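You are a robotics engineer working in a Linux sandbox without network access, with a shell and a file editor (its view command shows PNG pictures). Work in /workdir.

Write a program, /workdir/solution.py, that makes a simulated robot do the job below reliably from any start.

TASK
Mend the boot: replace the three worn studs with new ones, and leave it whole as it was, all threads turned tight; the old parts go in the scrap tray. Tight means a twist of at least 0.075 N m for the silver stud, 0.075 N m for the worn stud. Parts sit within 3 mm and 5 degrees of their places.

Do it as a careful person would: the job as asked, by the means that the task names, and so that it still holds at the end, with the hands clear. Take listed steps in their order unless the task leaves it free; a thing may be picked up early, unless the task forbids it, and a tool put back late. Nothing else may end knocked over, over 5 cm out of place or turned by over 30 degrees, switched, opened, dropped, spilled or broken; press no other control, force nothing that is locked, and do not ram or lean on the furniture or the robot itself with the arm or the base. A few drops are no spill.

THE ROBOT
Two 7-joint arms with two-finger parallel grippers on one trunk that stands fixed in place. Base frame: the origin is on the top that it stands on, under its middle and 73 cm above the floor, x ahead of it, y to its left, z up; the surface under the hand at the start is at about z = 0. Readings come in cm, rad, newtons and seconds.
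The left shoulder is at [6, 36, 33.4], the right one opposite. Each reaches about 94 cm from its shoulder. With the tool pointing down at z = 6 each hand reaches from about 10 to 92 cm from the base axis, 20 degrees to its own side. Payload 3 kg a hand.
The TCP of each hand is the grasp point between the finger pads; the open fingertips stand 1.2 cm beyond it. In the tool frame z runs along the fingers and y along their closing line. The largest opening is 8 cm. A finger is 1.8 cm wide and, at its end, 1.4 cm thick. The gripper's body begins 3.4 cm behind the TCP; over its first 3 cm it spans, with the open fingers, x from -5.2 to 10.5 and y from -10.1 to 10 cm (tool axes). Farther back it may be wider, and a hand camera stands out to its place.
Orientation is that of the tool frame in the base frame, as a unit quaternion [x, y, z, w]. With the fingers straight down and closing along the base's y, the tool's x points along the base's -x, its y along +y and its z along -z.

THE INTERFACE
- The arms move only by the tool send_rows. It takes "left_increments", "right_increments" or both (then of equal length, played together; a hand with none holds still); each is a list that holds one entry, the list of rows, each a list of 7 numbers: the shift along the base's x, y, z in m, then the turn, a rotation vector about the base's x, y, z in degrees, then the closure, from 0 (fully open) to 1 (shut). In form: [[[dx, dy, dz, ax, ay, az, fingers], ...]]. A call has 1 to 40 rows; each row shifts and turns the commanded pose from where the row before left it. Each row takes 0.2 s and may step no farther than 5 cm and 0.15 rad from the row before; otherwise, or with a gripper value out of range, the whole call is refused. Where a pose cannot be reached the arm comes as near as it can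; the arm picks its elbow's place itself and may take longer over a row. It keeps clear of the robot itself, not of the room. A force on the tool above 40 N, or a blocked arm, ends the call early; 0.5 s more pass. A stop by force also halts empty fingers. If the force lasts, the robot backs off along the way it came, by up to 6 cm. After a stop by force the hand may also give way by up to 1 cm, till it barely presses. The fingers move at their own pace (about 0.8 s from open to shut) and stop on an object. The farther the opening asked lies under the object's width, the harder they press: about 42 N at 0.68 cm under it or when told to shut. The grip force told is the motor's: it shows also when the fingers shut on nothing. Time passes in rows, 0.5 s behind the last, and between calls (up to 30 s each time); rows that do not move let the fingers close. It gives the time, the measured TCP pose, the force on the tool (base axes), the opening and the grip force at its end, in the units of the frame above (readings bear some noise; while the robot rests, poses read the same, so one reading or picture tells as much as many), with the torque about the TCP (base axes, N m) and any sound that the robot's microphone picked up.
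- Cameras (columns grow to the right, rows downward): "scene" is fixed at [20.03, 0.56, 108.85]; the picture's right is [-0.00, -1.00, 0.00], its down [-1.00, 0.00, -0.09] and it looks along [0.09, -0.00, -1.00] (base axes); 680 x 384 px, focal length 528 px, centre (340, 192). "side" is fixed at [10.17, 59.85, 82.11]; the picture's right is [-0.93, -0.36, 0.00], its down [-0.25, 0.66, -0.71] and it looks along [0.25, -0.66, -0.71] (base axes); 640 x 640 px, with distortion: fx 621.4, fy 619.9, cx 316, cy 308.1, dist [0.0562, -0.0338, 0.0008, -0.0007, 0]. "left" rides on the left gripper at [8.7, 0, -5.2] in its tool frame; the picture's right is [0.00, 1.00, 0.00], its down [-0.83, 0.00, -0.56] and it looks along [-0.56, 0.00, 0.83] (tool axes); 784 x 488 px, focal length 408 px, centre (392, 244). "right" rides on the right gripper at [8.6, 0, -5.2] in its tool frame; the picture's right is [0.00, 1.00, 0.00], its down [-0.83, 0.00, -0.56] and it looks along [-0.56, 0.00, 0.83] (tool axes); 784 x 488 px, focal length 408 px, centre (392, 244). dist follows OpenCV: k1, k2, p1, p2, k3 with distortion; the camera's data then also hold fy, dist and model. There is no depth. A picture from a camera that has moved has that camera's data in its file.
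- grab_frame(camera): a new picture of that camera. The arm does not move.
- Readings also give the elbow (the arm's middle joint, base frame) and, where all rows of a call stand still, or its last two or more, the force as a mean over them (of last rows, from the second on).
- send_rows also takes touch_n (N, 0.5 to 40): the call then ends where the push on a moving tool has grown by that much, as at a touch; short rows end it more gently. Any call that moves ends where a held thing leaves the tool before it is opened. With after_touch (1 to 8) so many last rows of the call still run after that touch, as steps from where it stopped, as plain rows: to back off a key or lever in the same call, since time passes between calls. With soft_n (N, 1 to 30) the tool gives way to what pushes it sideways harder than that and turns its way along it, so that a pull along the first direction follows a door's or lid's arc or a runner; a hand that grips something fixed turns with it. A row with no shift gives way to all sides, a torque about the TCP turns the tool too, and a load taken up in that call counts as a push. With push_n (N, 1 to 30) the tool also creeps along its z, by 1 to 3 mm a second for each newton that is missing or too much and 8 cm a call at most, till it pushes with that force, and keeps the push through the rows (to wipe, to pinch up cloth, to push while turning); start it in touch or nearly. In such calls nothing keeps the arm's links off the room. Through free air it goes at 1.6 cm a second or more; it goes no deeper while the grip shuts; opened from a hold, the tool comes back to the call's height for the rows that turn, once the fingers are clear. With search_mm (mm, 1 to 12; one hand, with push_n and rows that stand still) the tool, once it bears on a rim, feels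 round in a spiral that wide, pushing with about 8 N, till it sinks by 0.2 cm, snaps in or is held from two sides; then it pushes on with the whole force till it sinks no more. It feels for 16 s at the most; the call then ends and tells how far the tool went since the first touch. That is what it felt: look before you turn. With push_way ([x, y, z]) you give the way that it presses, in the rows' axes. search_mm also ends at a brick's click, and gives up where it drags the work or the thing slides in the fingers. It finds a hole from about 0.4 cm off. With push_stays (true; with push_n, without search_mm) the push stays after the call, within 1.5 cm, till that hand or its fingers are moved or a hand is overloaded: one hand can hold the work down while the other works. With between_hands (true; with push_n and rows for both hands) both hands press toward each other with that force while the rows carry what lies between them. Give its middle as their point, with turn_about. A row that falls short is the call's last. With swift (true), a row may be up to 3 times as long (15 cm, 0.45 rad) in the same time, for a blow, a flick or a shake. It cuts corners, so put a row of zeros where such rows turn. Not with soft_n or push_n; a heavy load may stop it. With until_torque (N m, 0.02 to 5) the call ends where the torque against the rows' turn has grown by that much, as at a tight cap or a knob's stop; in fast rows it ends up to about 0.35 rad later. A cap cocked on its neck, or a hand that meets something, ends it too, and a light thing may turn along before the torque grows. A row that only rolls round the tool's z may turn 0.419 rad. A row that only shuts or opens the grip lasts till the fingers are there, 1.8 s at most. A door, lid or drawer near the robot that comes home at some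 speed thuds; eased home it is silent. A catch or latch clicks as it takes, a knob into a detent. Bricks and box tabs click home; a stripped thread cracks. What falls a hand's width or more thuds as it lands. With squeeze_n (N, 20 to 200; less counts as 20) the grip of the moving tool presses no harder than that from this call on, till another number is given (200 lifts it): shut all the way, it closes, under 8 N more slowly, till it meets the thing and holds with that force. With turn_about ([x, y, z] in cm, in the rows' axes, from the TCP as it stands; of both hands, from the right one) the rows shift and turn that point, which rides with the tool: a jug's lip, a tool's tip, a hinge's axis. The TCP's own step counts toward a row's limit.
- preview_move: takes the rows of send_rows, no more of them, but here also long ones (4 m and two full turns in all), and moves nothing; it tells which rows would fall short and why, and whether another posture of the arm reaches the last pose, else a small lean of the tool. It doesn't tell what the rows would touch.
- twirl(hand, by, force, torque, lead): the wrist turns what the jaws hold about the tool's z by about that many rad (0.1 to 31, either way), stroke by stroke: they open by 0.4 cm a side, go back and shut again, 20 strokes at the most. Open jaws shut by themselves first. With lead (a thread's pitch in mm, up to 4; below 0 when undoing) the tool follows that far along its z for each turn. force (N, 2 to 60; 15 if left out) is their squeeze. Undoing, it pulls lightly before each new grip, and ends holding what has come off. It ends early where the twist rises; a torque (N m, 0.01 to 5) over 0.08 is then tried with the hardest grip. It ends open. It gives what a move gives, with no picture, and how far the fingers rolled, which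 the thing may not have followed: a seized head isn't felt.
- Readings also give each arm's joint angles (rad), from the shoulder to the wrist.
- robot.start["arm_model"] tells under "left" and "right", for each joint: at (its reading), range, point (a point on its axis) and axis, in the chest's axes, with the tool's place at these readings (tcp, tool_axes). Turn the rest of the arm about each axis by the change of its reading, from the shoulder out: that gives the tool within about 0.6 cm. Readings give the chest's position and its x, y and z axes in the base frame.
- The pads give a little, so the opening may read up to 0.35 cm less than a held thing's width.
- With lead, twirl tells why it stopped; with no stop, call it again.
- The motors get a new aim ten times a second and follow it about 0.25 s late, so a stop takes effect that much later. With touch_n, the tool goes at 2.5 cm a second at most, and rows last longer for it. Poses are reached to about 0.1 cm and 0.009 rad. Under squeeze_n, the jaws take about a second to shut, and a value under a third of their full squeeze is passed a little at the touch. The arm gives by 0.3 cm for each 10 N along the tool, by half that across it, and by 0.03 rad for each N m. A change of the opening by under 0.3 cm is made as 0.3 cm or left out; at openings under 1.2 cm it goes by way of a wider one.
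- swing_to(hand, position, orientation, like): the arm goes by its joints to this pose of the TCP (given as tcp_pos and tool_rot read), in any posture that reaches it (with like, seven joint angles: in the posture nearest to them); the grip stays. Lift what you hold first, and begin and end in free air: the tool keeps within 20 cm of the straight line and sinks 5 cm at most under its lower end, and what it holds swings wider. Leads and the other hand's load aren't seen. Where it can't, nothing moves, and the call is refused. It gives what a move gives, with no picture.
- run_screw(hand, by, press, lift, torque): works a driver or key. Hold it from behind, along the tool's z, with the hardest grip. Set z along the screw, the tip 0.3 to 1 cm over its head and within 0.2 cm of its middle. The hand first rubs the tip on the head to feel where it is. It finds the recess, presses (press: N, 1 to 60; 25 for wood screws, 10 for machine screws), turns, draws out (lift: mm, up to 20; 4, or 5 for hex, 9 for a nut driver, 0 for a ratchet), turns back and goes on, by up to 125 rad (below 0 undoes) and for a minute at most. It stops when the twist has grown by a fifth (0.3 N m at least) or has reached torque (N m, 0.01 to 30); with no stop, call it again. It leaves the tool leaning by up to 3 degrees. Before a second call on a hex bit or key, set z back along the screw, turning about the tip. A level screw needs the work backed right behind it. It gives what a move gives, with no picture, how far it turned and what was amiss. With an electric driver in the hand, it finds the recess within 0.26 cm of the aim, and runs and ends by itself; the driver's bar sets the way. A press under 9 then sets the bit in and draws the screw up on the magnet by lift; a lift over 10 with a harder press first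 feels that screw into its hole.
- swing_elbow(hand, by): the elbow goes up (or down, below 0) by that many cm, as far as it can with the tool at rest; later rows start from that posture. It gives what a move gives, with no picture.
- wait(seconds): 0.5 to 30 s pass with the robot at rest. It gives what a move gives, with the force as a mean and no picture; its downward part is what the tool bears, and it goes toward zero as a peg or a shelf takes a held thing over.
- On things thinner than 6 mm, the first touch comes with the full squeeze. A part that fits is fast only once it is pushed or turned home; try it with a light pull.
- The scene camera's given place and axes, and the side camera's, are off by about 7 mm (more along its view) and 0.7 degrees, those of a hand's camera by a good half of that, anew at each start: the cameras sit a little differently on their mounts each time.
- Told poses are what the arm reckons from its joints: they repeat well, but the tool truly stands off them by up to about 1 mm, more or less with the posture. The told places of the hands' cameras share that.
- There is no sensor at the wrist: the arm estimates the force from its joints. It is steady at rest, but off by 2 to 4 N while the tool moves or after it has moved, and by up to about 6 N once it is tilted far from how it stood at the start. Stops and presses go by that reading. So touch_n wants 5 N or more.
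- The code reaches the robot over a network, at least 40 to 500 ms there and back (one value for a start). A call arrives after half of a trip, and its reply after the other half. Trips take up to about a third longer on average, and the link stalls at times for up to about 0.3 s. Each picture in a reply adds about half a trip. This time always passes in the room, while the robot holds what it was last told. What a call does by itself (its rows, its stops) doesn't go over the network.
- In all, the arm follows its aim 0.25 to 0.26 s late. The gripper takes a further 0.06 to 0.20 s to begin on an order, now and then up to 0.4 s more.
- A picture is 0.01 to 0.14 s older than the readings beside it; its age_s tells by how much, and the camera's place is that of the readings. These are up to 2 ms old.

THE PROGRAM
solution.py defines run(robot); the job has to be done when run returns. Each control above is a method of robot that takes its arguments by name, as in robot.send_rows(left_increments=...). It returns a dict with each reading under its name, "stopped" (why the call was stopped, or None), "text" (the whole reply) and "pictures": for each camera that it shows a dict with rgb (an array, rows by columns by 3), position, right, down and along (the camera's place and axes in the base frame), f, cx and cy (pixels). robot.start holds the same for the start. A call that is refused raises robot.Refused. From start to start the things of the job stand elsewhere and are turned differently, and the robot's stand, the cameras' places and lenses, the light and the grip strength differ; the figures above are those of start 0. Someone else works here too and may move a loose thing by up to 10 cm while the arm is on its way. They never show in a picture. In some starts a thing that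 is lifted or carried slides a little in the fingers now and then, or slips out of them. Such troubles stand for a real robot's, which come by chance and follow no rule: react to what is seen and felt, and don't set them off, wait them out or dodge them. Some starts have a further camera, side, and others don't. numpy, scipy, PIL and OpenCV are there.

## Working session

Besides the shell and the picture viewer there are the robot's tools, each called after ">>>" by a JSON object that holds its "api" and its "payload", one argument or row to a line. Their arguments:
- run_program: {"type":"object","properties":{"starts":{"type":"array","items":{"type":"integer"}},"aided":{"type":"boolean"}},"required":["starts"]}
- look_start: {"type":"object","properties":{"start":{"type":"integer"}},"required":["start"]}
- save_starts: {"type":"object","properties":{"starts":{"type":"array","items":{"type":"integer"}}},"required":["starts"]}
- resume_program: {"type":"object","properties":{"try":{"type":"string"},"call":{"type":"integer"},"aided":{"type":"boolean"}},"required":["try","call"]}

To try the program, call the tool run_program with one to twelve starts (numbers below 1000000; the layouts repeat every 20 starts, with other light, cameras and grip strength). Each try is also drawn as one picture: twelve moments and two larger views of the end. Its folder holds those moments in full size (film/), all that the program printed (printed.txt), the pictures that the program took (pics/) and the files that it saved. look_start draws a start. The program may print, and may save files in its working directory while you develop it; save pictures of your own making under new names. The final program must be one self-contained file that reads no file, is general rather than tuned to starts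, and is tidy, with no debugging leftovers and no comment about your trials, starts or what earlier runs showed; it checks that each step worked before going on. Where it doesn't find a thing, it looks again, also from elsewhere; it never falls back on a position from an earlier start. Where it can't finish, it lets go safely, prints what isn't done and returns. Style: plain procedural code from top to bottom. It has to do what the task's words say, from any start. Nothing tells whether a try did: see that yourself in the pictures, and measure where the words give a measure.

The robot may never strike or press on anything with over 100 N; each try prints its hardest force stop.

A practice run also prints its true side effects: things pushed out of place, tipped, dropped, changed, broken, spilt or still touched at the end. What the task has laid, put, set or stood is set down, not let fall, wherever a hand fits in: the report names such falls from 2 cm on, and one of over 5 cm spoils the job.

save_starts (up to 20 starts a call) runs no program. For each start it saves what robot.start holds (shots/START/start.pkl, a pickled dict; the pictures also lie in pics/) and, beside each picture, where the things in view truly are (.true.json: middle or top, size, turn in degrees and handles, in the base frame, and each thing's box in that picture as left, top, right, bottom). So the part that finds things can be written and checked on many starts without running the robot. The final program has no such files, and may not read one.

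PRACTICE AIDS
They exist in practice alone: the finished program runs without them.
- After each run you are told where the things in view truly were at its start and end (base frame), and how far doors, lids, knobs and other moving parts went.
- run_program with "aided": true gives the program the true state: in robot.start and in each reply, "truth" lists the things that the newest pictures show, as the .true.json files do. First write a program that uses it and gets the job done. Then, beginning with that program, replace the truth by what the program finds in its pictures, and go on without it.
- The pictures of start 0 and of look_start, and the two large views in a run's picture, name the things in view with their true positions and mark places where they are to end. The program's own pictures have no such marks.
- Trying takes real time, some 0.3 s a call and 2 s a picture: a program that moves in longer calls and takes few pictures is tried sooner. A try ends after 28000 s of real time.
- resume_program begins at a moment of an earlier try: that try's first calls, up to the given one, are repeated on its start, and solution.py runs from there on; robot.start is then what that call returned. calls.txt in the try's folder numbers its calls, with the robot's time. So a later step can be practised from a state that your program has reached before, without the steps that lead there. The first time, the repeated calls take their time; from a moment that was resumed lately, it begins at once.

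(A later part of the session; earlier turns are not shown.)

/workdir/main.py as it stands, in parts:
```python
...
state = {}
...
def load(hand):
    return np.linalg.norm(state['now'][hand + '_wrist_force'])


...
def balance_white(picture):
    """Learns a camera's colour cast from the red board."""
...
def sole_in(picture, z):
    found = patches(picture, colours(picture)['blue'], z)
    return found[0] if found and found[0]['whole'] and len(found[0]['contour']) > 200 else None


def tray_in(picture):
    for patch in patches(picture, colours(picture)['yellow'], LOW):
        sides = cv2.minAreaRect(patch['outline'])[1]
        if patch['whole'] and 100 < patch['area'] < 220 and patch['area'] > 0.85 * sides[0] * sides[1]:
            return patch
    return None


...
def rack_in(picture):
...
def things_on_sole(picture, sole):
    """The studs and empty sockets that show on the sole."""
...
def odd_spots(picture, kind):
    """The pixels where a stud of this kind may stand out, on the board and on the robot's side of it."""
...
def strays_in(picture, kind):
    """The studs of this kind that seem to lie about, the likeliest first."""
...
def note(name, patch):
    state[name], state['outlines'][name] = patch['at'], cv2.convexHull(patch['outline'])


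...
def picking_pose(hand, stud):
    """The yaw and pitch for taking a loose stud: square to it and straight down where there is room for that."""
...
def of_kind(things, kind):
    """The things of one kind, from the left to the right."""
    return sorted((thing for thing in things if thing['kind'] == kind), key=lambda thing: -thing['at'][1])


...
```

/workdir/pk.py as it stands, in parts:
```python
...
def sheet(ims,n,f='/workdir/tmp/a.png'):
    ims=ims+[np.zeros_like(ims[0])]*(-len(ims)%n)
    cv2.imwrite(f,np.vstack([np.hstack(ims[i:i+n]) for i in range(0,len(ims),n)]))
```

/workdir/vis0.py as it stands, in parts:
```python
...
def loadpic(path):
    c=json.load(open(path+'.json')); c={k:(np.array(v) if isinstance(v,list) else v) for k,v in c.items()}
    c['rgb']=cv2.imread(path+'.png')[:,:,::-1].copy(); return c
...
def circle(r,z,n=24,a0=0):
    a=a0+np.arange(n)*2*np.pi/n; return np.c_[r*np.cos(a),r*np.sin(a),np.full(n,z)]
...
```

```bash
cd /workdir && cat > tmp/tl.py <<'EOF'
import sys,glob,json,os,numpy as np
from scipy.spatial.transform import Rotation as R
cam=np.array([[0,1,0],[-0.83,0,-0.56],[-0.56,0,0.83]]); cam/=np.linalg.norm(cam,axis=1)[:,None]
def poses(run):
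    for f in sorted(glob.glob(f'/workdir/runs/{run}/pics/*.json'),key=lambda f:int(os.path.basename(f).split('_')[0])):
        n=int(os.path.basename(f).split('_')[0])
        if n==0 or 'true' in f: continue
        j=json.load(open(f)); j=j.get('camera',j) if isinstance(j.get('camera'),dict) else j
        r=R.from_matrix(np.array([j['right'],j['down'],j['along']]).T@cam)
        tcp=np.array(j['position'])-r.apply([8.65,0,-5.2]); y,p,_=(r*R.from_quat([0,1,0,0]).inv()).as_euler('ZYX',degrees=True)
        yield n,f[-10:-5].strip('_')[0],tcp,y,p,f[:-5]
if __name__=='__main__':
    lo,hi=map(int,sys.argv[2:4])
    print(' | '.join(f"{n}{h} {t[0]:.0f},{t[1]:.0f},{t[2]:.0f} y{y:.0f} p{p:.0f}" for n,h,t,y,p,f in poses(sys.argv[1]) if lo<=n<=hi))
EOF
cat runs/014_start102/pics/003_right.json | head -c 400; echo; python tmp/tl.py 014_start102 25 230; echo; python tmp/tl.py 014_start104 25 290; echo; python tmp/tl.py 014_start103 200 400
```

```text
{"position": [28.69, -0.02, 47.97], "right": [0.0027, 1.0, 0.0021], "down": [0.9702, -0.0031, 0.2424], "along": [0.2424, 0.0013, -0.9702], "f": 408.4, "cx": 392.0, "cy": 244.0, "age_s": 0.056}
26r 32,-3,22 y97 p0 | 33r 35,-1,40 y-0 p20 | 36r 35,-1,40 y-0 p20 | 41r 36,9,22 y101 p-0 | 59r 31,22,24 y60 p0 | 61r 34,-1,40 y-0 p20 | 63r 35,-1,40 y0 p20 | 65r 35,-0,40 y-0 p20 | 68r 35,-18,40 y-0 p19 | 76r 35,18,40 y-0 p20 | 78r 45,-8,42 y-0 p20 | 83r 38,11,23 y62 p-0 | 87r 45,8,42 y-0 p20 | 89r 27,-14,40 y0 p20 | 94r 27,14,40 y-0 p20 | 97r 35,-1,40 y0 p20 | 101r 32,-3,22 y97 p-0 | 118r 34,23,24 y135 p-0 | 122r 32,25,10 y60 p-0 | 128r 35,-1,40 y0 p20 | 133r 37,-9,22 y86 p-0 | 147r 30,22,24 y60 p-0 | 153r 34,23,9 y135 p-0 | 159r 35,-1,40 y-0 p19 | 161r 34,23,24 y135 p-0 | 163r 33,-24,40 y-0 p20 | 165r 35,-1,40 y-0 p20 | 168r 35,0,40 y-0 p20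 | 173r 31,-3,23 y58 p-0 | 176r 35,-18,40 y0 p20 | 187r 35,18,40 y0 p20 | 189r 45,-8,42 y0 p20 | 191r 45,8,42 y-0 p20 | 193r 27,-14,40 y0 p20 | 200r 31,-3,23 y128 p-1 | 203r 27,14,40 y-0 p19 | 212r 30,22,24 y60 p-0 | 220l 34,-1,40 y0 p20 | 223l 31,-7,24 y-102 p24 | 225l 31,-3,24 y168 p-0 | 227l 31,-3,24 y-102 p-0 | 229l 31,-3,24 y-12 p-0

26r 32,-8,22 y93 p-0 | 35r 35,-6,40 y0 p20 | 37r 34,-6,40 y0 p20 | 42r 37,4,22 y98 p-0 | 61r 31,17,24 y60 p-0 | 63r 35,-6,40 y0 p20 | 65r 35,-6,40 y-0 p20 | 67r 35,0,40 y-0 p20 | 73r 36,-19,23 y107 p-0 | 79r 37,-15,23 y65 p-0 | 91r 31,17,24 y60 p-0 | 93r 35,-6,40 y-0 p20 | 95r 35,-0,40 y-0 p20 | 101r 36,-19,23 y104 p-0 | 106r 38,-15,23 y81 p-0 | 112r 37,-15,23 y60 p0 | 124r 31,17,24 y60 p-0 | 126r 35,-6,40 y0 p20 | 128r 35,-0,40 y-0 p20 | 134r 36,-19,23 y109 p-0 | 139r 37,-15,23 y70 p-1 | 151r 35,-18,40 y-0 p20 | 155r 35,18,40 y0 p20 | 158r 45,-8,42 y0 p20 | 160r 45,8,42 y-0 p20 | 162r 27,-14,40 y-0 p20 | 167r 27,14,40 y-0 p20 | 170r 35,-6,40 y-0 p20 | 174r 32,-8,22 y92 p0 | 189r 31,17,24 y60 p-0 | 194r 33,20,10 y135 p-0 | 200r 35,-6,40 y0 p20 | 204r 37,-14,22 y80 p-0 | 220r 34,18,24 y135 p-0 | 224r 31,18,9 y60 p-0 | 231r 35,-6,40 y0 p20 | 233r 30,17,24 y60 p0 | 235r 33,-29,40 y-0 p20 | 237r 35,-6,40 y-0 p20 | 240r 35,-0,40 y0 p20 | 245r 36,-19,23 y108 p-0 | 252r 32,-8,23 y20 p-0 | 255r 35,-18,40 y-0 p20 | 257r 35,18,40 y-0 p20 | 260r 45,-8,42 y0 p20 | 263r 45,8,42 y-0 p20 | 269r 40,-17,23 y-2 p-0 | 272r 27,-14,40 y0 p20 | 277r 27,14,40 y-0 p20 | 280r 34,18,24 y135 p-0 | 287l 35,-6,40 y0 p20 | 289l 30,-11,24 y-105 p25

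201l 37,4,22 y-161 p-0 | 203l 37,4,23 y-21 p-0 | 212l 37,4,22 y-21 p-0 | 214l 37,4,22 y-161 p0 | 222l 35,-6,40 y0 p20 | 224l 35,-27,24 y-135 p-0 | 230l 33,-29,8 y-58 p-0 | 235l 33,-29,8 y119 p0 | 240l 33,-29,8 y-60 p-0 | 248l 39,-29,8 y119 p-0 | 259l 32,-8,22 y-105 p-0 | 268l 32,-8,22 y-175 p-0 | 271l 32,-8,23 y-35 p-0 | 280l 32,-8,23 y-175 p-0 | 282l 32,-8,23 y-35 p-0 | 291l 32,-8,22 y-175 p-0 | 293l 32,-8,22 y-35 p-0 | 302l 35,-6,40 y-0 p20 | 304l 35,-27,24 y-135 p-0 | 309l 33,-29,8 y120 p-0 | 316l 33,-29,8 y-59 p-0 | 321l 33,-29,8 y119 p-0 | 324l 34,-6,40 y-0 p19 | 330l 33,-29,7 y-58 p-0 | 335l 33,-30,7 y120 p-0 | 340l 33,-28,7 y-62 p-0 | 343l 35,0,40 y-0 p20 | 349l 33,-29,7 y118 p-0 | 354l 33,-28,7 y-60 p-0 | 359l 33,-30,7 y119 p0 | 363l 35,-18,40 y-0 p20 | 369l 33,-29,7 y-60 p-0 | 374l 33,-30,7 y119 p-0 | 379l 33,-28,7 y-62 p-0 | 382l 35,18,40 y-0 p20 | 384l 45,-8,42 y-0 p20 | 391l 33,-29,7 y115 p-0 | 396l 33,-28,7 y-59 p-0
```

View /workdir/runs/014_start102/film.png

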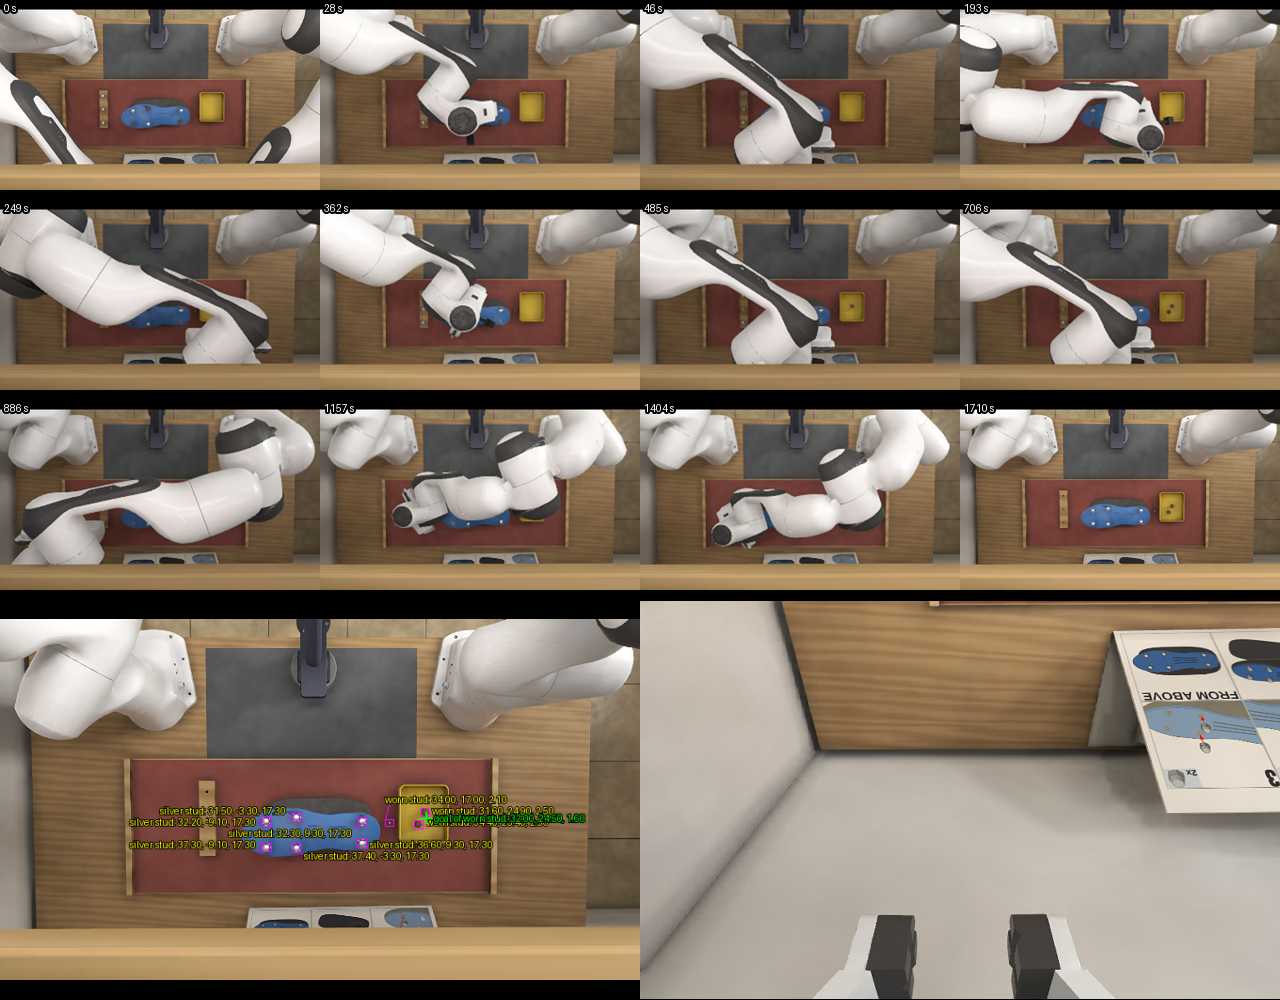

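```bash
cd /workdir && cat > tmp/t14.py <<'EOF'
import sys; sys.path.insert(0,'/workdir'); sys.path.insert(0,'/workdir/tmp')
import main as M, numpy as np, cv2, pk,re,tl
from vis0 import loadpic
from main import *
np.set_printoptions(suppress=True,precision=1,linewidth=220)
ims=[]
for run,first,ns in (('014_start102',36,(63,65,68,76,78,87,89,94,176)),('014_start104',37,(65,67,151,155,158,160,162,167))):
    P={n:dict(loadpic(f),hand='right') for n,h,t,y,p,f in tl.poses(run) if h=='r'}
    state.update(mount={'right':np.zeros(6)},gain={'right':np.ones(3)},sole_z=16.7,racked=[],outlines={})
    p=P[first]; balance_white(p); sole=sole_in(p,16.7); state['sole']=cv2.convexHull(sole['outline']); state['seats']=things_on_sole(p,sole)
    of_kind(state['seats'],'worn')[0]['kind']='socket'; note('tray',tray_in(p)); note('rack',rack_in(p))
    for n in ns:
        p=P[n]; S=strays_in(p,'worn')
        print(run,n,[(s['at'],round(float(s['score']),2),picking_pose('right',s)) for s in S])
        if n in (76,87,94,155,160,167):
            im=p['rgb'][:340,150:650,::-1].copy()
            for x,y in odd_spots(p,'worn'): cv2.circle(im,(int(x)-150,int(y)),12,(0,255,0),1)
            ims.append(im)
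pk.sheet(ims,3)
EOF
python tmp/t14.py; cat kin.py | head -60; sed -n 66,78p runs/014_start102/calls.txt | tr '\n' ';'; sed -n 176,188p runs/014_start102/calls.txt | tr '\n' ';'
```

```text
014_start102 63 []
014_start102 65 []
014_start102 68 [(array([ 20.3, -41.5,   2.4]), 0.54, (np.float64(71.57801537240806), 0))]
014_start102 76 []
014_start102 78 []
014_start102 87 []
014_start102 89 []
014_start102 94 []
014_start102 176 [(array([ 20.4, -41.5,   2.4]), 0.54, (np.float64(71.86411965052154), 0))]
014_start104 65 []
014_start104 67 [(array([ 36.2, -18.4,  17.5]), 0.54, (np.float64(106.87222973437744), 0))]
014_start104 151 []
014_start104 155 [(array([36.7,  5.3,  2.2]), 0.72, None)]
014_start104 158 []
014_start104 160 [(array([ 39.6, -16.7,  17.5]), 0.52, (np.float64(0.48504399927041675), 0))]
014_start104 162 [(array([33.3, 11.5,  2.2]), 0.68, None), (array([34.3,  8.9,  2.2]), 0.61, None)]
014_start104 167 [(array([34.1, -0.4,  2.4]), 0.57, None)]
import pickle, numpy as np
from scipy.spatial.transform import Rotation as Rot
from scipy.optimize import least_squares
np.set_printoptions(suppress=True,precision=3,linewidth=200)
d0=pickle.load(open('/workdir/shots/0/start.pkl','rb'))
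def fk(h,q,model=d0['arm_model']):
    m=model[h]; R=np.eye(3); t=np.zeros(3); pts=[]
    for a,p,ax,qq in zip(m['at'],m['point'],m['axis'],q):
        pts.append(R@np.array(p)+t+[0,0,33.4])
        Rj=Rot.from_rotvec(np.array(ax)/np.linalg.norm(ax)*(qq-a)).as_matrix()
        t=t+R@(np.array(p)-Rj@np.array(p)); R=R@Rj
    return R@np.array(m['tcp'])+t+[0,0,33.4], R@np.array(m['tool_axes']).T, np.array(pts)
def ik(h,p,R,q0):
    rg=np.array(d0['arm_model'][h]['range'])
    def f(q):
        a,B,_=fk(h,q); return np.r_[a-p,20*Rot.from_matrix(B@R.T).as_rotvec(),0.01*(q-q0)]
    s=least_squares(f,np.clip(q0,rg[:,0]+1e-3,rg[:,1]-1e-3),bounds=(rg[:,0],rg[:,1]))
    return s.x,np.linalg.norm(s.fun[:6])
66 259.9 s swing_elbow;67 261.1 s send_rows;68 261.1 s grab_frame;69 264.4 s send_rows;70 267.0 s send_rows;71 267.1 s grab_frame;72 270.8 s send_rows;73 270.8 s grab_frame;74 276.2 s send_rows;75 277.2 s send_rows;76 279.3 s send_rows;77 279.4 s grab_frame;78 284.4 s send_rows;176 824.4 s send_rows;177 825.4 s send_rows;178 831.2 s send_rows;179 832.3 s send_rows;180 833.2 s swing_elbow;181 835.1 s send_rows;182 837.9 s send_rows;183 838.0 s grab_frame;184 839.0 s send_rows;185 843.2 s send_rows;186 844.0 s send_rows;187 845.5 s send_rows;188 848.5 s send_rows;
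```

View /workdir/tmp/a.png

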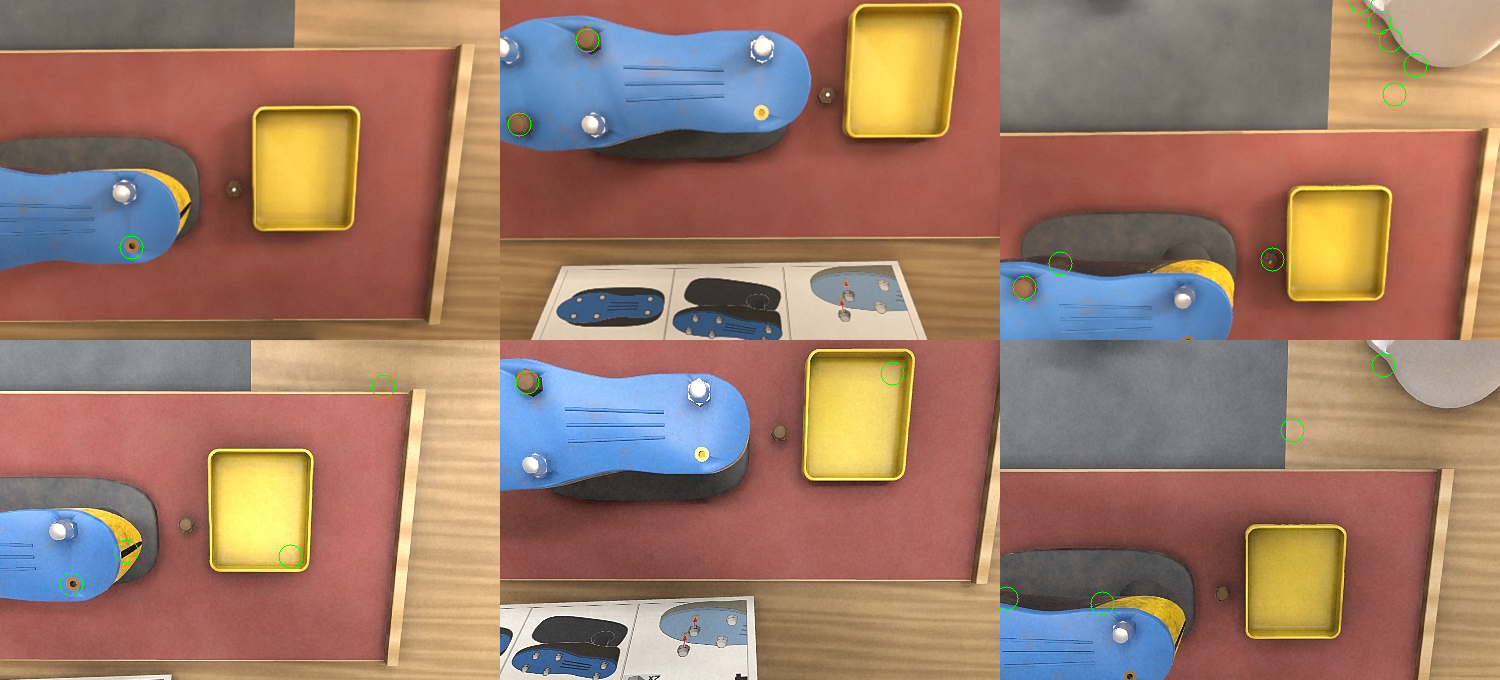

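```bash
cd /workdir && sed -n 1,520p main.py
```

```text
"""Replaces the worn studs of a football boot with new ones.

The right hand unscrews the worn studs and sets them into the scrap tray. The left hand then
takes the new studs from their rack, screws them in and tries every stud for tightness.
All seeing is done with the hand cameras.

Lengths are in cm and angles in degrees, unless a comment says otherwise. A hand's pose is a yaw
and a pitch: at 0, 0 it points down with its camera toward the robot, and pitch raises the camera.
A grasp tells how a hand holds a stud: its place in tool axes, and the pitch that sets it upright.
"""
import cv2
import numpy as np
from scipy.optimize import least_squares, minimize
from scipy.spatial.transform import Rotation

# The parts. A stud's place is the middle of the underside of its hexagon.
STUD_COUNT, STUDS_TO_REPLACE = 6, 3
HEX_RADIUS, HALF_WIDTH, HEX_HEIGHT = 0.924, 0.8, 0.8
SHANK, SHANK_RADIUS = 0.6, 0.24
CONES = {'new': ((0.61, 1.70), (0.52, 1.80)), 'worn': ((0.70, 1.08), (0.62, 1.18))}    # radius, height
SOCKET_RADII = (0.56, 0.27)
TOP_COLOUR = {'new': 'silver', 'worn': 'brown', 'socket': 'brass'}
BOARD_TONE = np.array([1.0, 0.56, 0.49])
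THREAD_PITCH = 0.1
TORQUE = 0.12                   # N m
LOW = 2.4                       # first guess at the height of small things on the table

# The robot.
SIDE = {'left': 1, 'right': -1}
DOWN = Rotation.from_quat([0, 1, 0, 0])
UP = np.array([0.0, 0.0, 1.0])
FINGERTIP = 1.25                # from the TCP to the end of the fingers
TIP_GAP = 0.15                  # left under the fingertips when they hold a stud
OPENING = 2.8                   # takes a stud and clears its neighbours
HOVER = 5.3                     # from the TCP to a thing for a close look
LEANS = (0, -12, -24, 15, 30)   # pitches at which the hand clears a flat surface
END_ON = -50                    # pitch for taking a lying stud, possible only over the edge of the sole
FINGER_ROW = 340                # the fingers fill the hand's picture from this row on
NO_SHIFT = np.zeros((1, 2))
LOOKOUTS = ((35, 0, 40), (35, -18, 40), (35, 18, 40), (45, -8, 42), (45, 8, 42), (27, -14, 40), (27, 14, 40))

state = {}


class GiveUp(Exception):
    """The job cannot be finished."""


# ---------------------------------------------------------------- moving

def command(name, **arguments):
    state['now'] = getattr(state['robot'], name)(**arguments)
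    return state['now']


def position(hand):
    return np.array(state['now'][hand + '_tcp_pos'], float)


def rotation(hand):
    return Rotation.from_quat(state['now'][hand + '_tool_rot'])


def load(hand):
    return np.linalg.norm(state['now'][hand + '_wrist_force'])


def holding(hand):
    return state['closure'][hand] == 1 and state['now'][hand + '_width'] > 0.3


def wrap(angle, period=360):
    return (angle + period / 2) % period - period / 2


def orientation(yaw, pitch=0):
    return Rotation.from_euler('ZY', [yaw, pitch], degrees=True) * DOWN


def pointing(yaw, pitch=0):
    return orientation(yaw, pitch).apply(UP)


def middle_yaw(hand, point):
    """The yaw that puts the wrist in the middle of its range at this point."""
    heading = np.degrees(np.arctan2(point[1] - 36 * SIDE[hand], point[0] - 6))
    return heading - 45 * SIDE[hand]


def yaw_and_pitch(hand):
    """The tool's angles, with the yaw counted as the wrist is wound."""
    yaw, pitch, _ = (rotation(hand) * DOWN.inv()).as_euler('ZYX', degrees=True)
    wrist = np.degrees(state['now'][hand + '_joint angles'][6])
    rough = middle_yaw(hand, position(hand)) + SIDE[hand] * (wrist + 45)
    return rough + wrap(yaw - rough), pitch


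def send(hand, steps, **options):
    """Plays steps of (shift, turn) with the grip kept. Tells whether they were stopped."""
    rows = [[*(np.asarray(shift, float) / 100).tolist(), *np.asarray(turn, float).tolist(),
             state['closure'][hand]] for shift, turn in steps]
    for first in range(0, len(rows), 40):
        increments = {hand + '_increments': [rows[first:first + 40]]}
        if command('send_rows', **increments, **options)['stopped']:
            return True
    return False


def set_opening(hand, width):
    state['closure'][hand] = 1 - width / 8
    send(hand, [(np.zeros(3), np.zeros(3))] * 2)


def move(hand, target, yaw=None, pitch=None, step=3.0, **options):
    """Moves in a straight line. Tells whether the hand got there."""
    target = np.asarray(target, float)
    if yaw is None:
        yaw, pitch = yaw_and_pitch(hand)
    goal, most_load = np.array([yaw, pitch or 0.0]), load(hand) + 7
    for _ in range(3):
        way, start = target - position(hand), np.array(yaw_and_pitch(hand))
        count = int(max(np.linalg.norm(way) / step, np.linalg.norm(goal - start) / 7)) + 1
        poses = [rotation(hand)] + [orientation(*a) for a in np.linspace(start, goal, count + 1)[1:]]
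        turns = [np.degrees((after * before.inv()).as_rotvec()) for before, after in zip(poses, poses[1:])]
        if send(hand, [(way / count, turn) for turn in turns], **options):
            return False
        miss = np.linalg.norm(target - position(hand))
        twist = np.degrees((poses[-1] * rotation(hand).inv()).magnitude())
        if miss < 0.14 and twist < 1 or load(hand) > most_load:
            break
    return miss < 0.3 and twist < 2


def travel_height():
    return state['sole_z'] + 7.5


def rise(hand):
    x, y, z = position(hand)
    for _ in range(2):
        if z < travel_height() - 1 and move(hand, (x, y, travel_height())):
            break


def travel(hand, target, yaw, pitch=0):
    """Goes up clear of the boot and then across, to a point at the travel height or higher."""
    rise(hand)
    return move(hand, target, yaw, pitch, step=4.0) or move(hand, target, yaw, pitch, step=4.0)


def feel_down(hand, depth):
    """Sinks slowly till the hand touches something. Tells whether it did."""
    return send(hand, [(-0.1 * UP, np.zeros(3))] * int(depth / 0.1), touch_n=6)


def park(hand):
    travel(hand, (55, 38 * SIDE[hand], 52), 0)


def hand_room(point, yaw, pitch):
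    """How far the body of the hand stays from the boot in this pose."""
    outline = [(x, y) for x in (-5.2, 5.2) for y in np.linspace(-10.1, 10.1, 9)]
    outline += [(0, -10.1), (0, 10.1), (11.5, -3.5), (11.5, 3.5), (8, -3.5), (8, 3.5)]
    body = point + orientation(yaw, pitch).apply([(x, y, z) for x, y in outline for z in (-3.4, -8, -13)])
    return min(max(-inside(state['sole'], corner), corner[2] - state['sole_z'] - 2) for corner in body)


def roomy_pose(hand, point, yaws=range(0, 360, 15), pitches=(0,), winding=130):
    """The yaw and pitch among the choices that suit the wrist and keep the hand off the boot."""
    middle = middle_yaw(hand, point)
    wound = [middle + wrap(yaw - middle) for yaw in yaws]
    return max(((yaw, pitch) for yaw in wound if abs(yaw - middle) < winding for pitch in pitches), default=None,
               key=lambda pose: min(hand_room(point, *pose), 3) - abs(pose[0] - middle) / 100 - abs(pose[1]) / 50)


# ---------------------------------------------------------------- camera geometry

def snap(hand):
    picture = dict(state['robot'].grab_frame(camera=hand)['pictures'][hand], hand=hand)
    picture['rgb'] = np.ascontiguousarray(picture['rgb'], np.uint8)
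    return picture


def camera(picture, mount=None):
    """The camera's place and axes, corrected for how it sits on its mount."""
    mount = state['mount'][picture['hand']] if mount is None else mount
    axes = np.array([picture['right'], picture['down'], picture['along']], float).T
    return picture['position'] + axes @ mount[:3], axes @ Rotation.from_rotvec(mount[3:]).as_matrix()


def project(picture, points, mount=None):
    eye, axes = camera(picture, mount)
    local = (np.asarray(points) - eye) @ axes
    return local[..., :2] / local[..., 2:] * picture['f'] + [picture['cx'], picture['cy']]


def on_level(eye, point, z):
    """Where the line of sight from the eye through the point meets the height z."""
    return eye + (point - eye) * (z - eye[2]) / (point[..., 2:] - eye[2])


def unproject(picture, pixels, z):
    eye, axes = camera(picture)
    flat = (np.asarray(pixels, float) - [picture['cx'], picture['cy']]) / picture['f']
    return on_level(eye, eye + flat @ axes[:, :2].T + axes[:, 2], z)


def in_view(picture, point):
    column, row = project(picture, point)
    return 20 < column < picture['rgb'].shape[1] - 20 and 20 < row < FINGER_ROW - 10


def crossing(sightings):
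    """The point nearest to the lines of sight, and how far the farthest of them misses it."""
    rays = [(seen['at'] - seen['eye']) / np.linalg.norm(seen['at'] - seen['eye']) for seen in sightings]
    across = [np.eye(3) - np.outer(ray, ray) for ray in rays]
    point = np.linalg.solve(sum(across), sum(a @ seen['eye'] for a, seen in zip(across, sightings)))
    return point, max(np.linalg.norm(a @ (point - seen['eye'])) for a, seen in zip(across, sightings))


def apart(point, places):
    """Whether a point is more than the width of a stud from all these places."""
    return all(np.linalg.norm(point - place) > 1.5 for place in places)


def inside(outline, point):
    """How deep a point lies within an outline; negative outside."""
    return cv2.pointPolygonTest(outline, (float(point[0]), float(point[1])), True)


# ---------------------------------------------------------------- finding things by colour

def reddish(r, g, b):
    return (r > 1.4 * g) & (g - b < 0.33 * (r - b))


def balance_white(picture):
    """Learns a camera's colour cast from the red board."""
    pixels = picture['rgb'].reshape(-1, 3).astype(float)
    board = pixels[reddish(*pixels.T)]
    if len(board) > 20000:
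        tone = np.median(board, 0)
        state['gain'][picture['hand']] = BOARD_TONE / tone * tone[1] / BOARD_TONE[1]


def colours(picture):
    if 'colours' not in picture:
        rgb = cv2.GaussianBlur(picture['rgb'].astype(np.float32), (0, 0), 1.0) + 1
        r, g, b = np.moveaxis(rgb * state['gain'][picture['hand']], 2, 0)
        red = reddish(r, g, b)
        picture['colours'] = {
            'red': red,
            'blue': (b > 1.3 * r) & (b > 1.12 * g),
            'yellow': ~red & (b < 0.53 * g),
            'brown': ~red & (b < 0.7 * r),
            'brass': ~red & (b < 0.92 * r),
            'silver': (b > 0.74 * r) & (b < 1.3 * r) & (g > 90),
        }
    return picture['colours']


def patches(picture, mask, z):
    """The patches of a mask as they would lie at the height z, the largest first."""
    mask = cv2.morphologyEx(mask[:FINGER_ROW].astype(np.uint8), cv2.MORPH_OPEN, np.ones((3, 3), np.uint8))
    found = []
    for contour in cv2.findContours(mask, cv2.RETR_EXTERNAL, cv2.CHAIN_APPROX_NONE)[0]:
        pixels = contour[:, 0]
        outline = unproject(picture, pixels, z)[:, :2].astype(np.float32)
        moments = cv2.moments(outline)
        if moments['m00'] > 0.05:
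            found.append({
                'area': moments['m00'], 'outline': outline, 'contour': contour, 'eye': camera(picture)[0],
                'at': np.array([moments['m10'] / moments['m00'], moments['m01'] / moments['m00'], z]),
                'whole': pixels.min() > 0 and (pixels.max(0) < np.array(mask.shape[::-1]) - 1).all()})
    return sorted(found, key=lambda patch: -patch['area'])


def region(picture, contour):
    return cv2.fillPoly(np.zeros(picture['rgb'].shape[:2], np.uint8), [contour], 1) > 0


def disc(picture, point, radius):
    """A round stencil as wide as this radius shows at the point."""
    size = 2 * int(radius * pixels_per_cm(picture, point)) + 1
    return cv2.getStructuringElement(cv2.MORPH_ELLIPSE, (size, size))


def pixels_per_cm(picture, point):
    eye, axes = camera(picture)
    return picture['f'] / ((point - eye) @ axes[:, 2])


def sole_in(picture, z):
    found = patches(picture, colours(picture)['blue'], z)
    return found[0] if found and found[0]['whole'] and len(found[0]['contour']) > 200 else None


def tray_in(picture):
    for patch in patches(picture, colours(picture)['yellow'], LOW):
        sides = cv2.minAreaRect(patch['outline'])[1]
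        if patch['whole'] and 100 < patch['area'] < 220 and patch['area'] > 0.85 * sides[0] * sides[1]:
            return patch
    return None


def scrap_in(picture, tray):
    """The patches that worn studs make in the tray."""
    floor, light = region(picture, tray['contour']), picture['rgb'][..., :2].mean(2)
    dull = floor & ~colours(picture)['yellow'] & (light < np.median(light[floor]))
    return [patch for patch in patches(picture, dull, LOW) if 0.8 < patch['area'] < 12]


def board_region(picture):
    """The part of the picture that the red board takes up, with all that stands on it."""
    pieces = [patch['contour'] for patch in patches(picture, colours(picture)['red'], LOW) if patch['area'] > 40]
    return region(picture, cv2.convexHull(np.vstack(pieces))) if pieces else np.zeros_like(colours(picture)['red'])


def rack_in(picture):
    tones = colours(picture)
    for patch in patches(picture, board_region(picture) & tones['brown'] & ~tones['yellow'], LOW):
        narrow, long = sorted(cv2.minAreaRect(patch['outline'])[1])
        if patch['whole'] and 2.2 < narrow < 6 and 12 < long < 22:
            return patch
    return None


# ---------------------------------------------------------------- finding things by their edges

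def ring(radius, z, count=24):
    angles = np.arange(count) * 2 * np.pi / count
    return np.column_stack([radius * np.cos(angles), radius * np.sin(angles), np.full(count, z)])


def model_edges(picture, kind, place, axes):
    """The edges that a stud or socket in this pose would show, as pairs of pixels."""
    if kind == 'socket':
        rims = [project(picture, place + ring(radius, 0)) for radius in SOCKET_RADII]
        return np.concatenate([np.stack([rim, np.roll(rim, 1, 0)], 1) for rim in rims])
    shape = np.vstack([ring(HEX_RADIUS, 0, 6), ring(HEX_RADIUS, HEX_HEIGHT, 6)]
                      + [ring(radius, z) for radius, z in CONES[kind]]) @ axes.T
    pixels = project(picture, place + shape)
    hull = cv2.convexHull(pixels.astype(np.float32))[:, 0]
    edges = list(zip(hull, np.roll(hull, 1, 0)))
    if abs(axes[2, 2]) < 0.5:
        shank = project(picture, place + np.vstack([ring(SHANK_RADIUS, z) for z in (0, -SHANK)]) @ axes.T)
        stub = cv2.convexHull(shank.astype(np.float32))[:, 0]
        edges += [(a, b) for a, b in zip(stub, np.roll(stub, 1, 0)) if inside(hull, (a + b) / 2) < -1]
    elif kind == 'new':
        rim = pixels[12:36]
        near = (shape[12:36] - shape[12:36].mean(0)) @ (camera(picture)[0] - place) > 0
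        edges += list(zip(rim[near], np.roll(rim, 1, 0)[near]))
    flats = (shape[:6] + np.roll(shape[:6], 1, 0)) / 2
    facing = np.sum((camera(picture)[0] - place - flats) * flats, 1) > 0
    for i in np.flatnonzero(facing):
        edges.append((pixels[6 + i], pixels[6 + (i - 1) % 6]))
        if facing[(i + 1) % 6]:
            edges.append((pixels[i], pixels[6 + i]))
    return np.array(edges, float)


def edge_match(picture, edges, shifts):
    """How well the picture bears these edges out, from 0 to 1, for each shift in pixels."""
    if 'slopes' not in picture:
        light = cv2.GaussianBlur(np.log(picture['rgb'].astype(np.float32) + 20), (0, 0), 1.0)
        picture['slopes'] = cv2.Sobel(light, cv2.CV_32F, 1, 0) / 8, cv2.Sobel(light, cv2.CV_32F, 0, 1) / 8
    spans = edges[:, 1] - edges[:, 0]
    lengths = np.linalg.norm(spans, axis=1) + 1e-6
    counts = np.ceil(lengths / 2).astype(int)
    edge = np.repeat(np.arange(len(edges)), counts)
    along = (np.arange(len(edge)) - np.repeat(np.cumsum(counts) - counts, counts) + 0.5) / counts[edge]
    points = (edges[edge, 0] + along[:, None] * spans[edge] + shifts[:, None]).astype(np.float32)
    slope_x, slope_y = (cv2.remap(slope, points, None, cv2.INTER_LINEAR) for slope in picture['slopes'])
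    ways = (spans / lengths[:, None])[edge].astype(np.float32)
    contrast = np.linalg.norm(slope_x * ways[:, 1:] - slope_y * ways[:, :1], axis=2)
    return np.average(contrast / (contrast + 0.08), axis=1, weights=(lengths / counts)[edge])


def upright(turn):
    return Rotation.from_euler('z', turn, degrees=True).as_matrix()


def lying(heading):
    """The axes of a stud that lies on a flat, with its cone toward the heading."""
    return Rotation.from_euler('ZYZ', [heading, 95, 30], degrees=True).as_matrix()


def share(picture, colour, place, radius, shifts=NO_SHIFT):
    """The share of a level disc that shows in this colour, for each shift in pixels."""
    pixels = project(picture, place + np.vstack([ring(radius, 0), ring(radius * 0.7, 0)])) + shifts[:, None]
    mask = colours(picture)[colour].astype(np.float32)
    return cv2.remap(mask, pixels.astype(np.float32), None, cv2.INTER_NEAREST).mean(1)


def square(reach, step):
    span = np.arange(-(reach // step), reach // step + 1) * step
    return np.stack(np.meshgrid(span, span), -1).reshape(-1, 2)


def polish(match, first, steps):
    """Climbs from the first guess to the nearest best match. Gives the values and their score."""
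    options = {'initial_simplex': np.vstack([np.zeros(len(steps)), np.eye(len(steps))]), 'xatol': 0.1, 'fatol': 1e-3}
    fit = minimize(lambda way: -match(first + way * steps), np.zeros(len(steps)), method='Nelder-Mead', options=options)
    return first + fit.x * steps, -fit.fun


def sight(picture, kind, guess, reach, pose=upright, turns=(0, 60), sizes=(0.88, 1.06)):
    """Fits a stud with the axes pose(turn), or a socket, near the guess and at its height. None if none is there."""
    z, scale = guess[2], pixels_per_cm(picture, guess)
    height = 0 if kind == 'socket' else CONES[kind][-1][1]

    def match(values, shifts=NO_SHIFT):
        edges = model_edges(picture, kind, np.array([*values[:2], z]), pose(values[2]))
        middle = (edges.min((0, 1)) + edges.max((0, 1))) / 2
        return edge_match(picture, middle + (edges - middle) * np.clip(values[3], *sizes), shifts)

    def tint(values, shifts=NO_SHIFT):
        axis = pose(values[2])[:, 2]
        top = axis * height if axis[2] > 0.5 else axis * HEX_HEIGHT / 2 + HALF_WIDTH * UP
        return share(picture, TOP_COLOUR[kind], [*values[:2], z] + top, 0.5, shifts)

    place = guess
    for shifts, step, factors, weight in ((square(reach * scale, 2), 10, [0.97], 0.3),
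                                        (square(0.12 * scale, 1), 6, [0.92, 0.96, 1.0], 0.05)):
        trials = [(*place[:2], turn, size) for turn in (np.arange(*turns, step) if height else [0]) for size in factors]
        scores = np.array([match(trial, shifts) + weight * tint(trial, shifts) for trial in trials])
        best_trial, best_shift = np.unravel_index(scores.argmax(), scores.shape)
        place = unproject(picture, project(picture, place) + shifts[best_shift], z)
    values, score = polish(lambda trial: match(trial)[0], [*place[:2], *trials[best_trial][2:]],
                           np.array([0.03, 0.03, 3, 0.02]))
    if score < 0.42 or tint(values)[0] < 0.4:
        return None
    return {'kind': kind, 'at': np.array([*values[:2], z]), 'turn': values[2], 'score': score,
            'eye': camera(picture)[0]}


def sight_held(hand, picture, grasp):
    """Finds, in tool axes, the eye and the new stud between the fingers, and the pitch that sets it upright."""
    tcp, tool = position(hand), rotation(hand)
    roll = 30 if state['now'][hand + '_width'] > 1.6 else 0

    def pose(pitch):
        return (tool * Rotation.from_euler('YZ', [180 - pitch, roll], degrees=True)).as_matrix()

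    found = {'eye': tool.inv().apply(camera(picture)[0] - tcp)}
    stud = sight(picture, 'new', tcp + tool.apply(grasp['at']), 0.8, pose, grasp['pitch'] + np.array([-20, 21]), (1, 1))
    if stud:
        found.update(at=tool.inv().apply(stud['at'] - tcp) * [1, 0, 1], pitch=stud['turn'])
    return found


def sight_loose(picture, kind, spot, reach):
    """Fits a stud near a spot on the ground: it lies there, or stands on its tip or in the rack."""
    racked = 'rack' in state['outlines'] and inside(state['outlines']['rack'], spot) > 0
    stands = sight(picture, kind, spot + (0 if racked else SHANK) * UP, reach)
    lies = sight(picture, kind, spot + HALF_WIDTH * UP, reach + 0.6, lying, (0, 360))
    if lies and (not stands or lies['score'] > stands['score']):
        return dict(lies, lies=True, ground=spot[2])
    return stands and dict(stands, lies=False, ground=spot[2])


def things_on_sole(picture, sole):
    """The studs and empty sockets that show on the sole."""
    z, tones = sole['at'][2], colours(picture)
    whole = cv2.morphologyEx(region(picture, sole['contour']).astype(np.uint8), cv2.MORPH_CLOSE,
                             disc(picture, sole['at'], 1.5)) > 0
    things = []
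    for patch in patches(picture, whole & ~tones['blue'], z):
        if not 0.3 < patch['area'] < 6:
            continue
        fits = [sight(picture, kind, on_level(patch['eye'], patch['at'], z + middle) - middle * UP, 0.4)
                for kind, middle in (('new', 1.5), ('worn', 0.6), ('socket', 0))]
        # The round top of a stud can pass for a socket, so a socket has to fit clearly better.
        thing = max(filter(None, fits), key=lambda fit: fit['score'] - 0.1 * (fit['kind'] == 'socket'), default=None)
        if thing and apart(thing['at'], [other['at'] for other in things]):
            things.append(thing)
    return things


def studs_in_rack(picture, rack):
    top = CONES['new'][-1][1]
    near = cv2.dilate(region(picture, cv2.convexHull(rack['contour'])).astype(np.uint8), disc(picture, rack['at'], 0.5))
    spots = patches(picture, (near > 0) & colours(picture)['silver'], LOW + top)
    studs = [sight(picture, 'new', spot['at'] - top * UP, 0.7) for spot in spots if 0.25 < spot['area'] < 4]
    return [dict(stud, lies=False, ground=LOW) for stud in studs if stud]


def settled_studs():
    """The places of the studs that are on the boot or in the rack."""
    return [thing['at'] for thing in state['seats'] + state['racked'] if thing['kind'] != 'socket']


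def odd_spots(picture, kind):
    """The pixels where a stud of this kind may stand out, on the board and on the robot's side of it."""
    smooth, tones = cv2.GaussianBlur(picture['rgb'], (0, 0), 1.0), colours(picture)
    excess = np.log((smooth + 20.0) / (cv2.medianBlur(smooth, 45) + 20.0))
    contrast, least = np.minimum(np.linalg.norm(excess, axis=2), 0.6), 0.35
    if kind == 'worn':
        contrast, least = contrast * (tones['brown'] & ~tones['yellow'] & (excess[..., 1] < 0.12)), 0.12
    oddness = cv2.GaussianBlur(contrast, (0, 0), 4)
    near = np.maximum.accumulate(board_region(picture)[::-1])[::-1]
    return np.argwhere(near & (oddness == cv2.dilate(oddness, np.ones((17, 17)))) & (oddness > least))[:, ::-1]


def strays_in(picture, kind):
    """The studs of this kind that seem to lie about, the likeliest first."""
    strays = []
    for pixel in odd_spots(picture, kind):
        spot = unproject(picture, pixel, state['sole_z'] + HALF_WIDTH) - HALF_WIDTH * UP
        if inside(state['sole'], spot) < -0.5:
            spot = unproject(picture, pixel, LOW) - HALF_WIDTH * UP
        if kind == 'worn' and any(inside(outline, spot) > -0.5 for outline in state['outlines'].values()):
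            continue
        stray = apart(spot, settled_studs()) and sight_loose(picture, kind, spot, 0.6)
        if stray and stray['score'] > 0.52 and apart(stray['at'], settled_studs()):
            strays.append(stray)
    return sorted(strays, key=lambda stray: -stray['score'])


# ---------------------------------------------------------------- looking round
```

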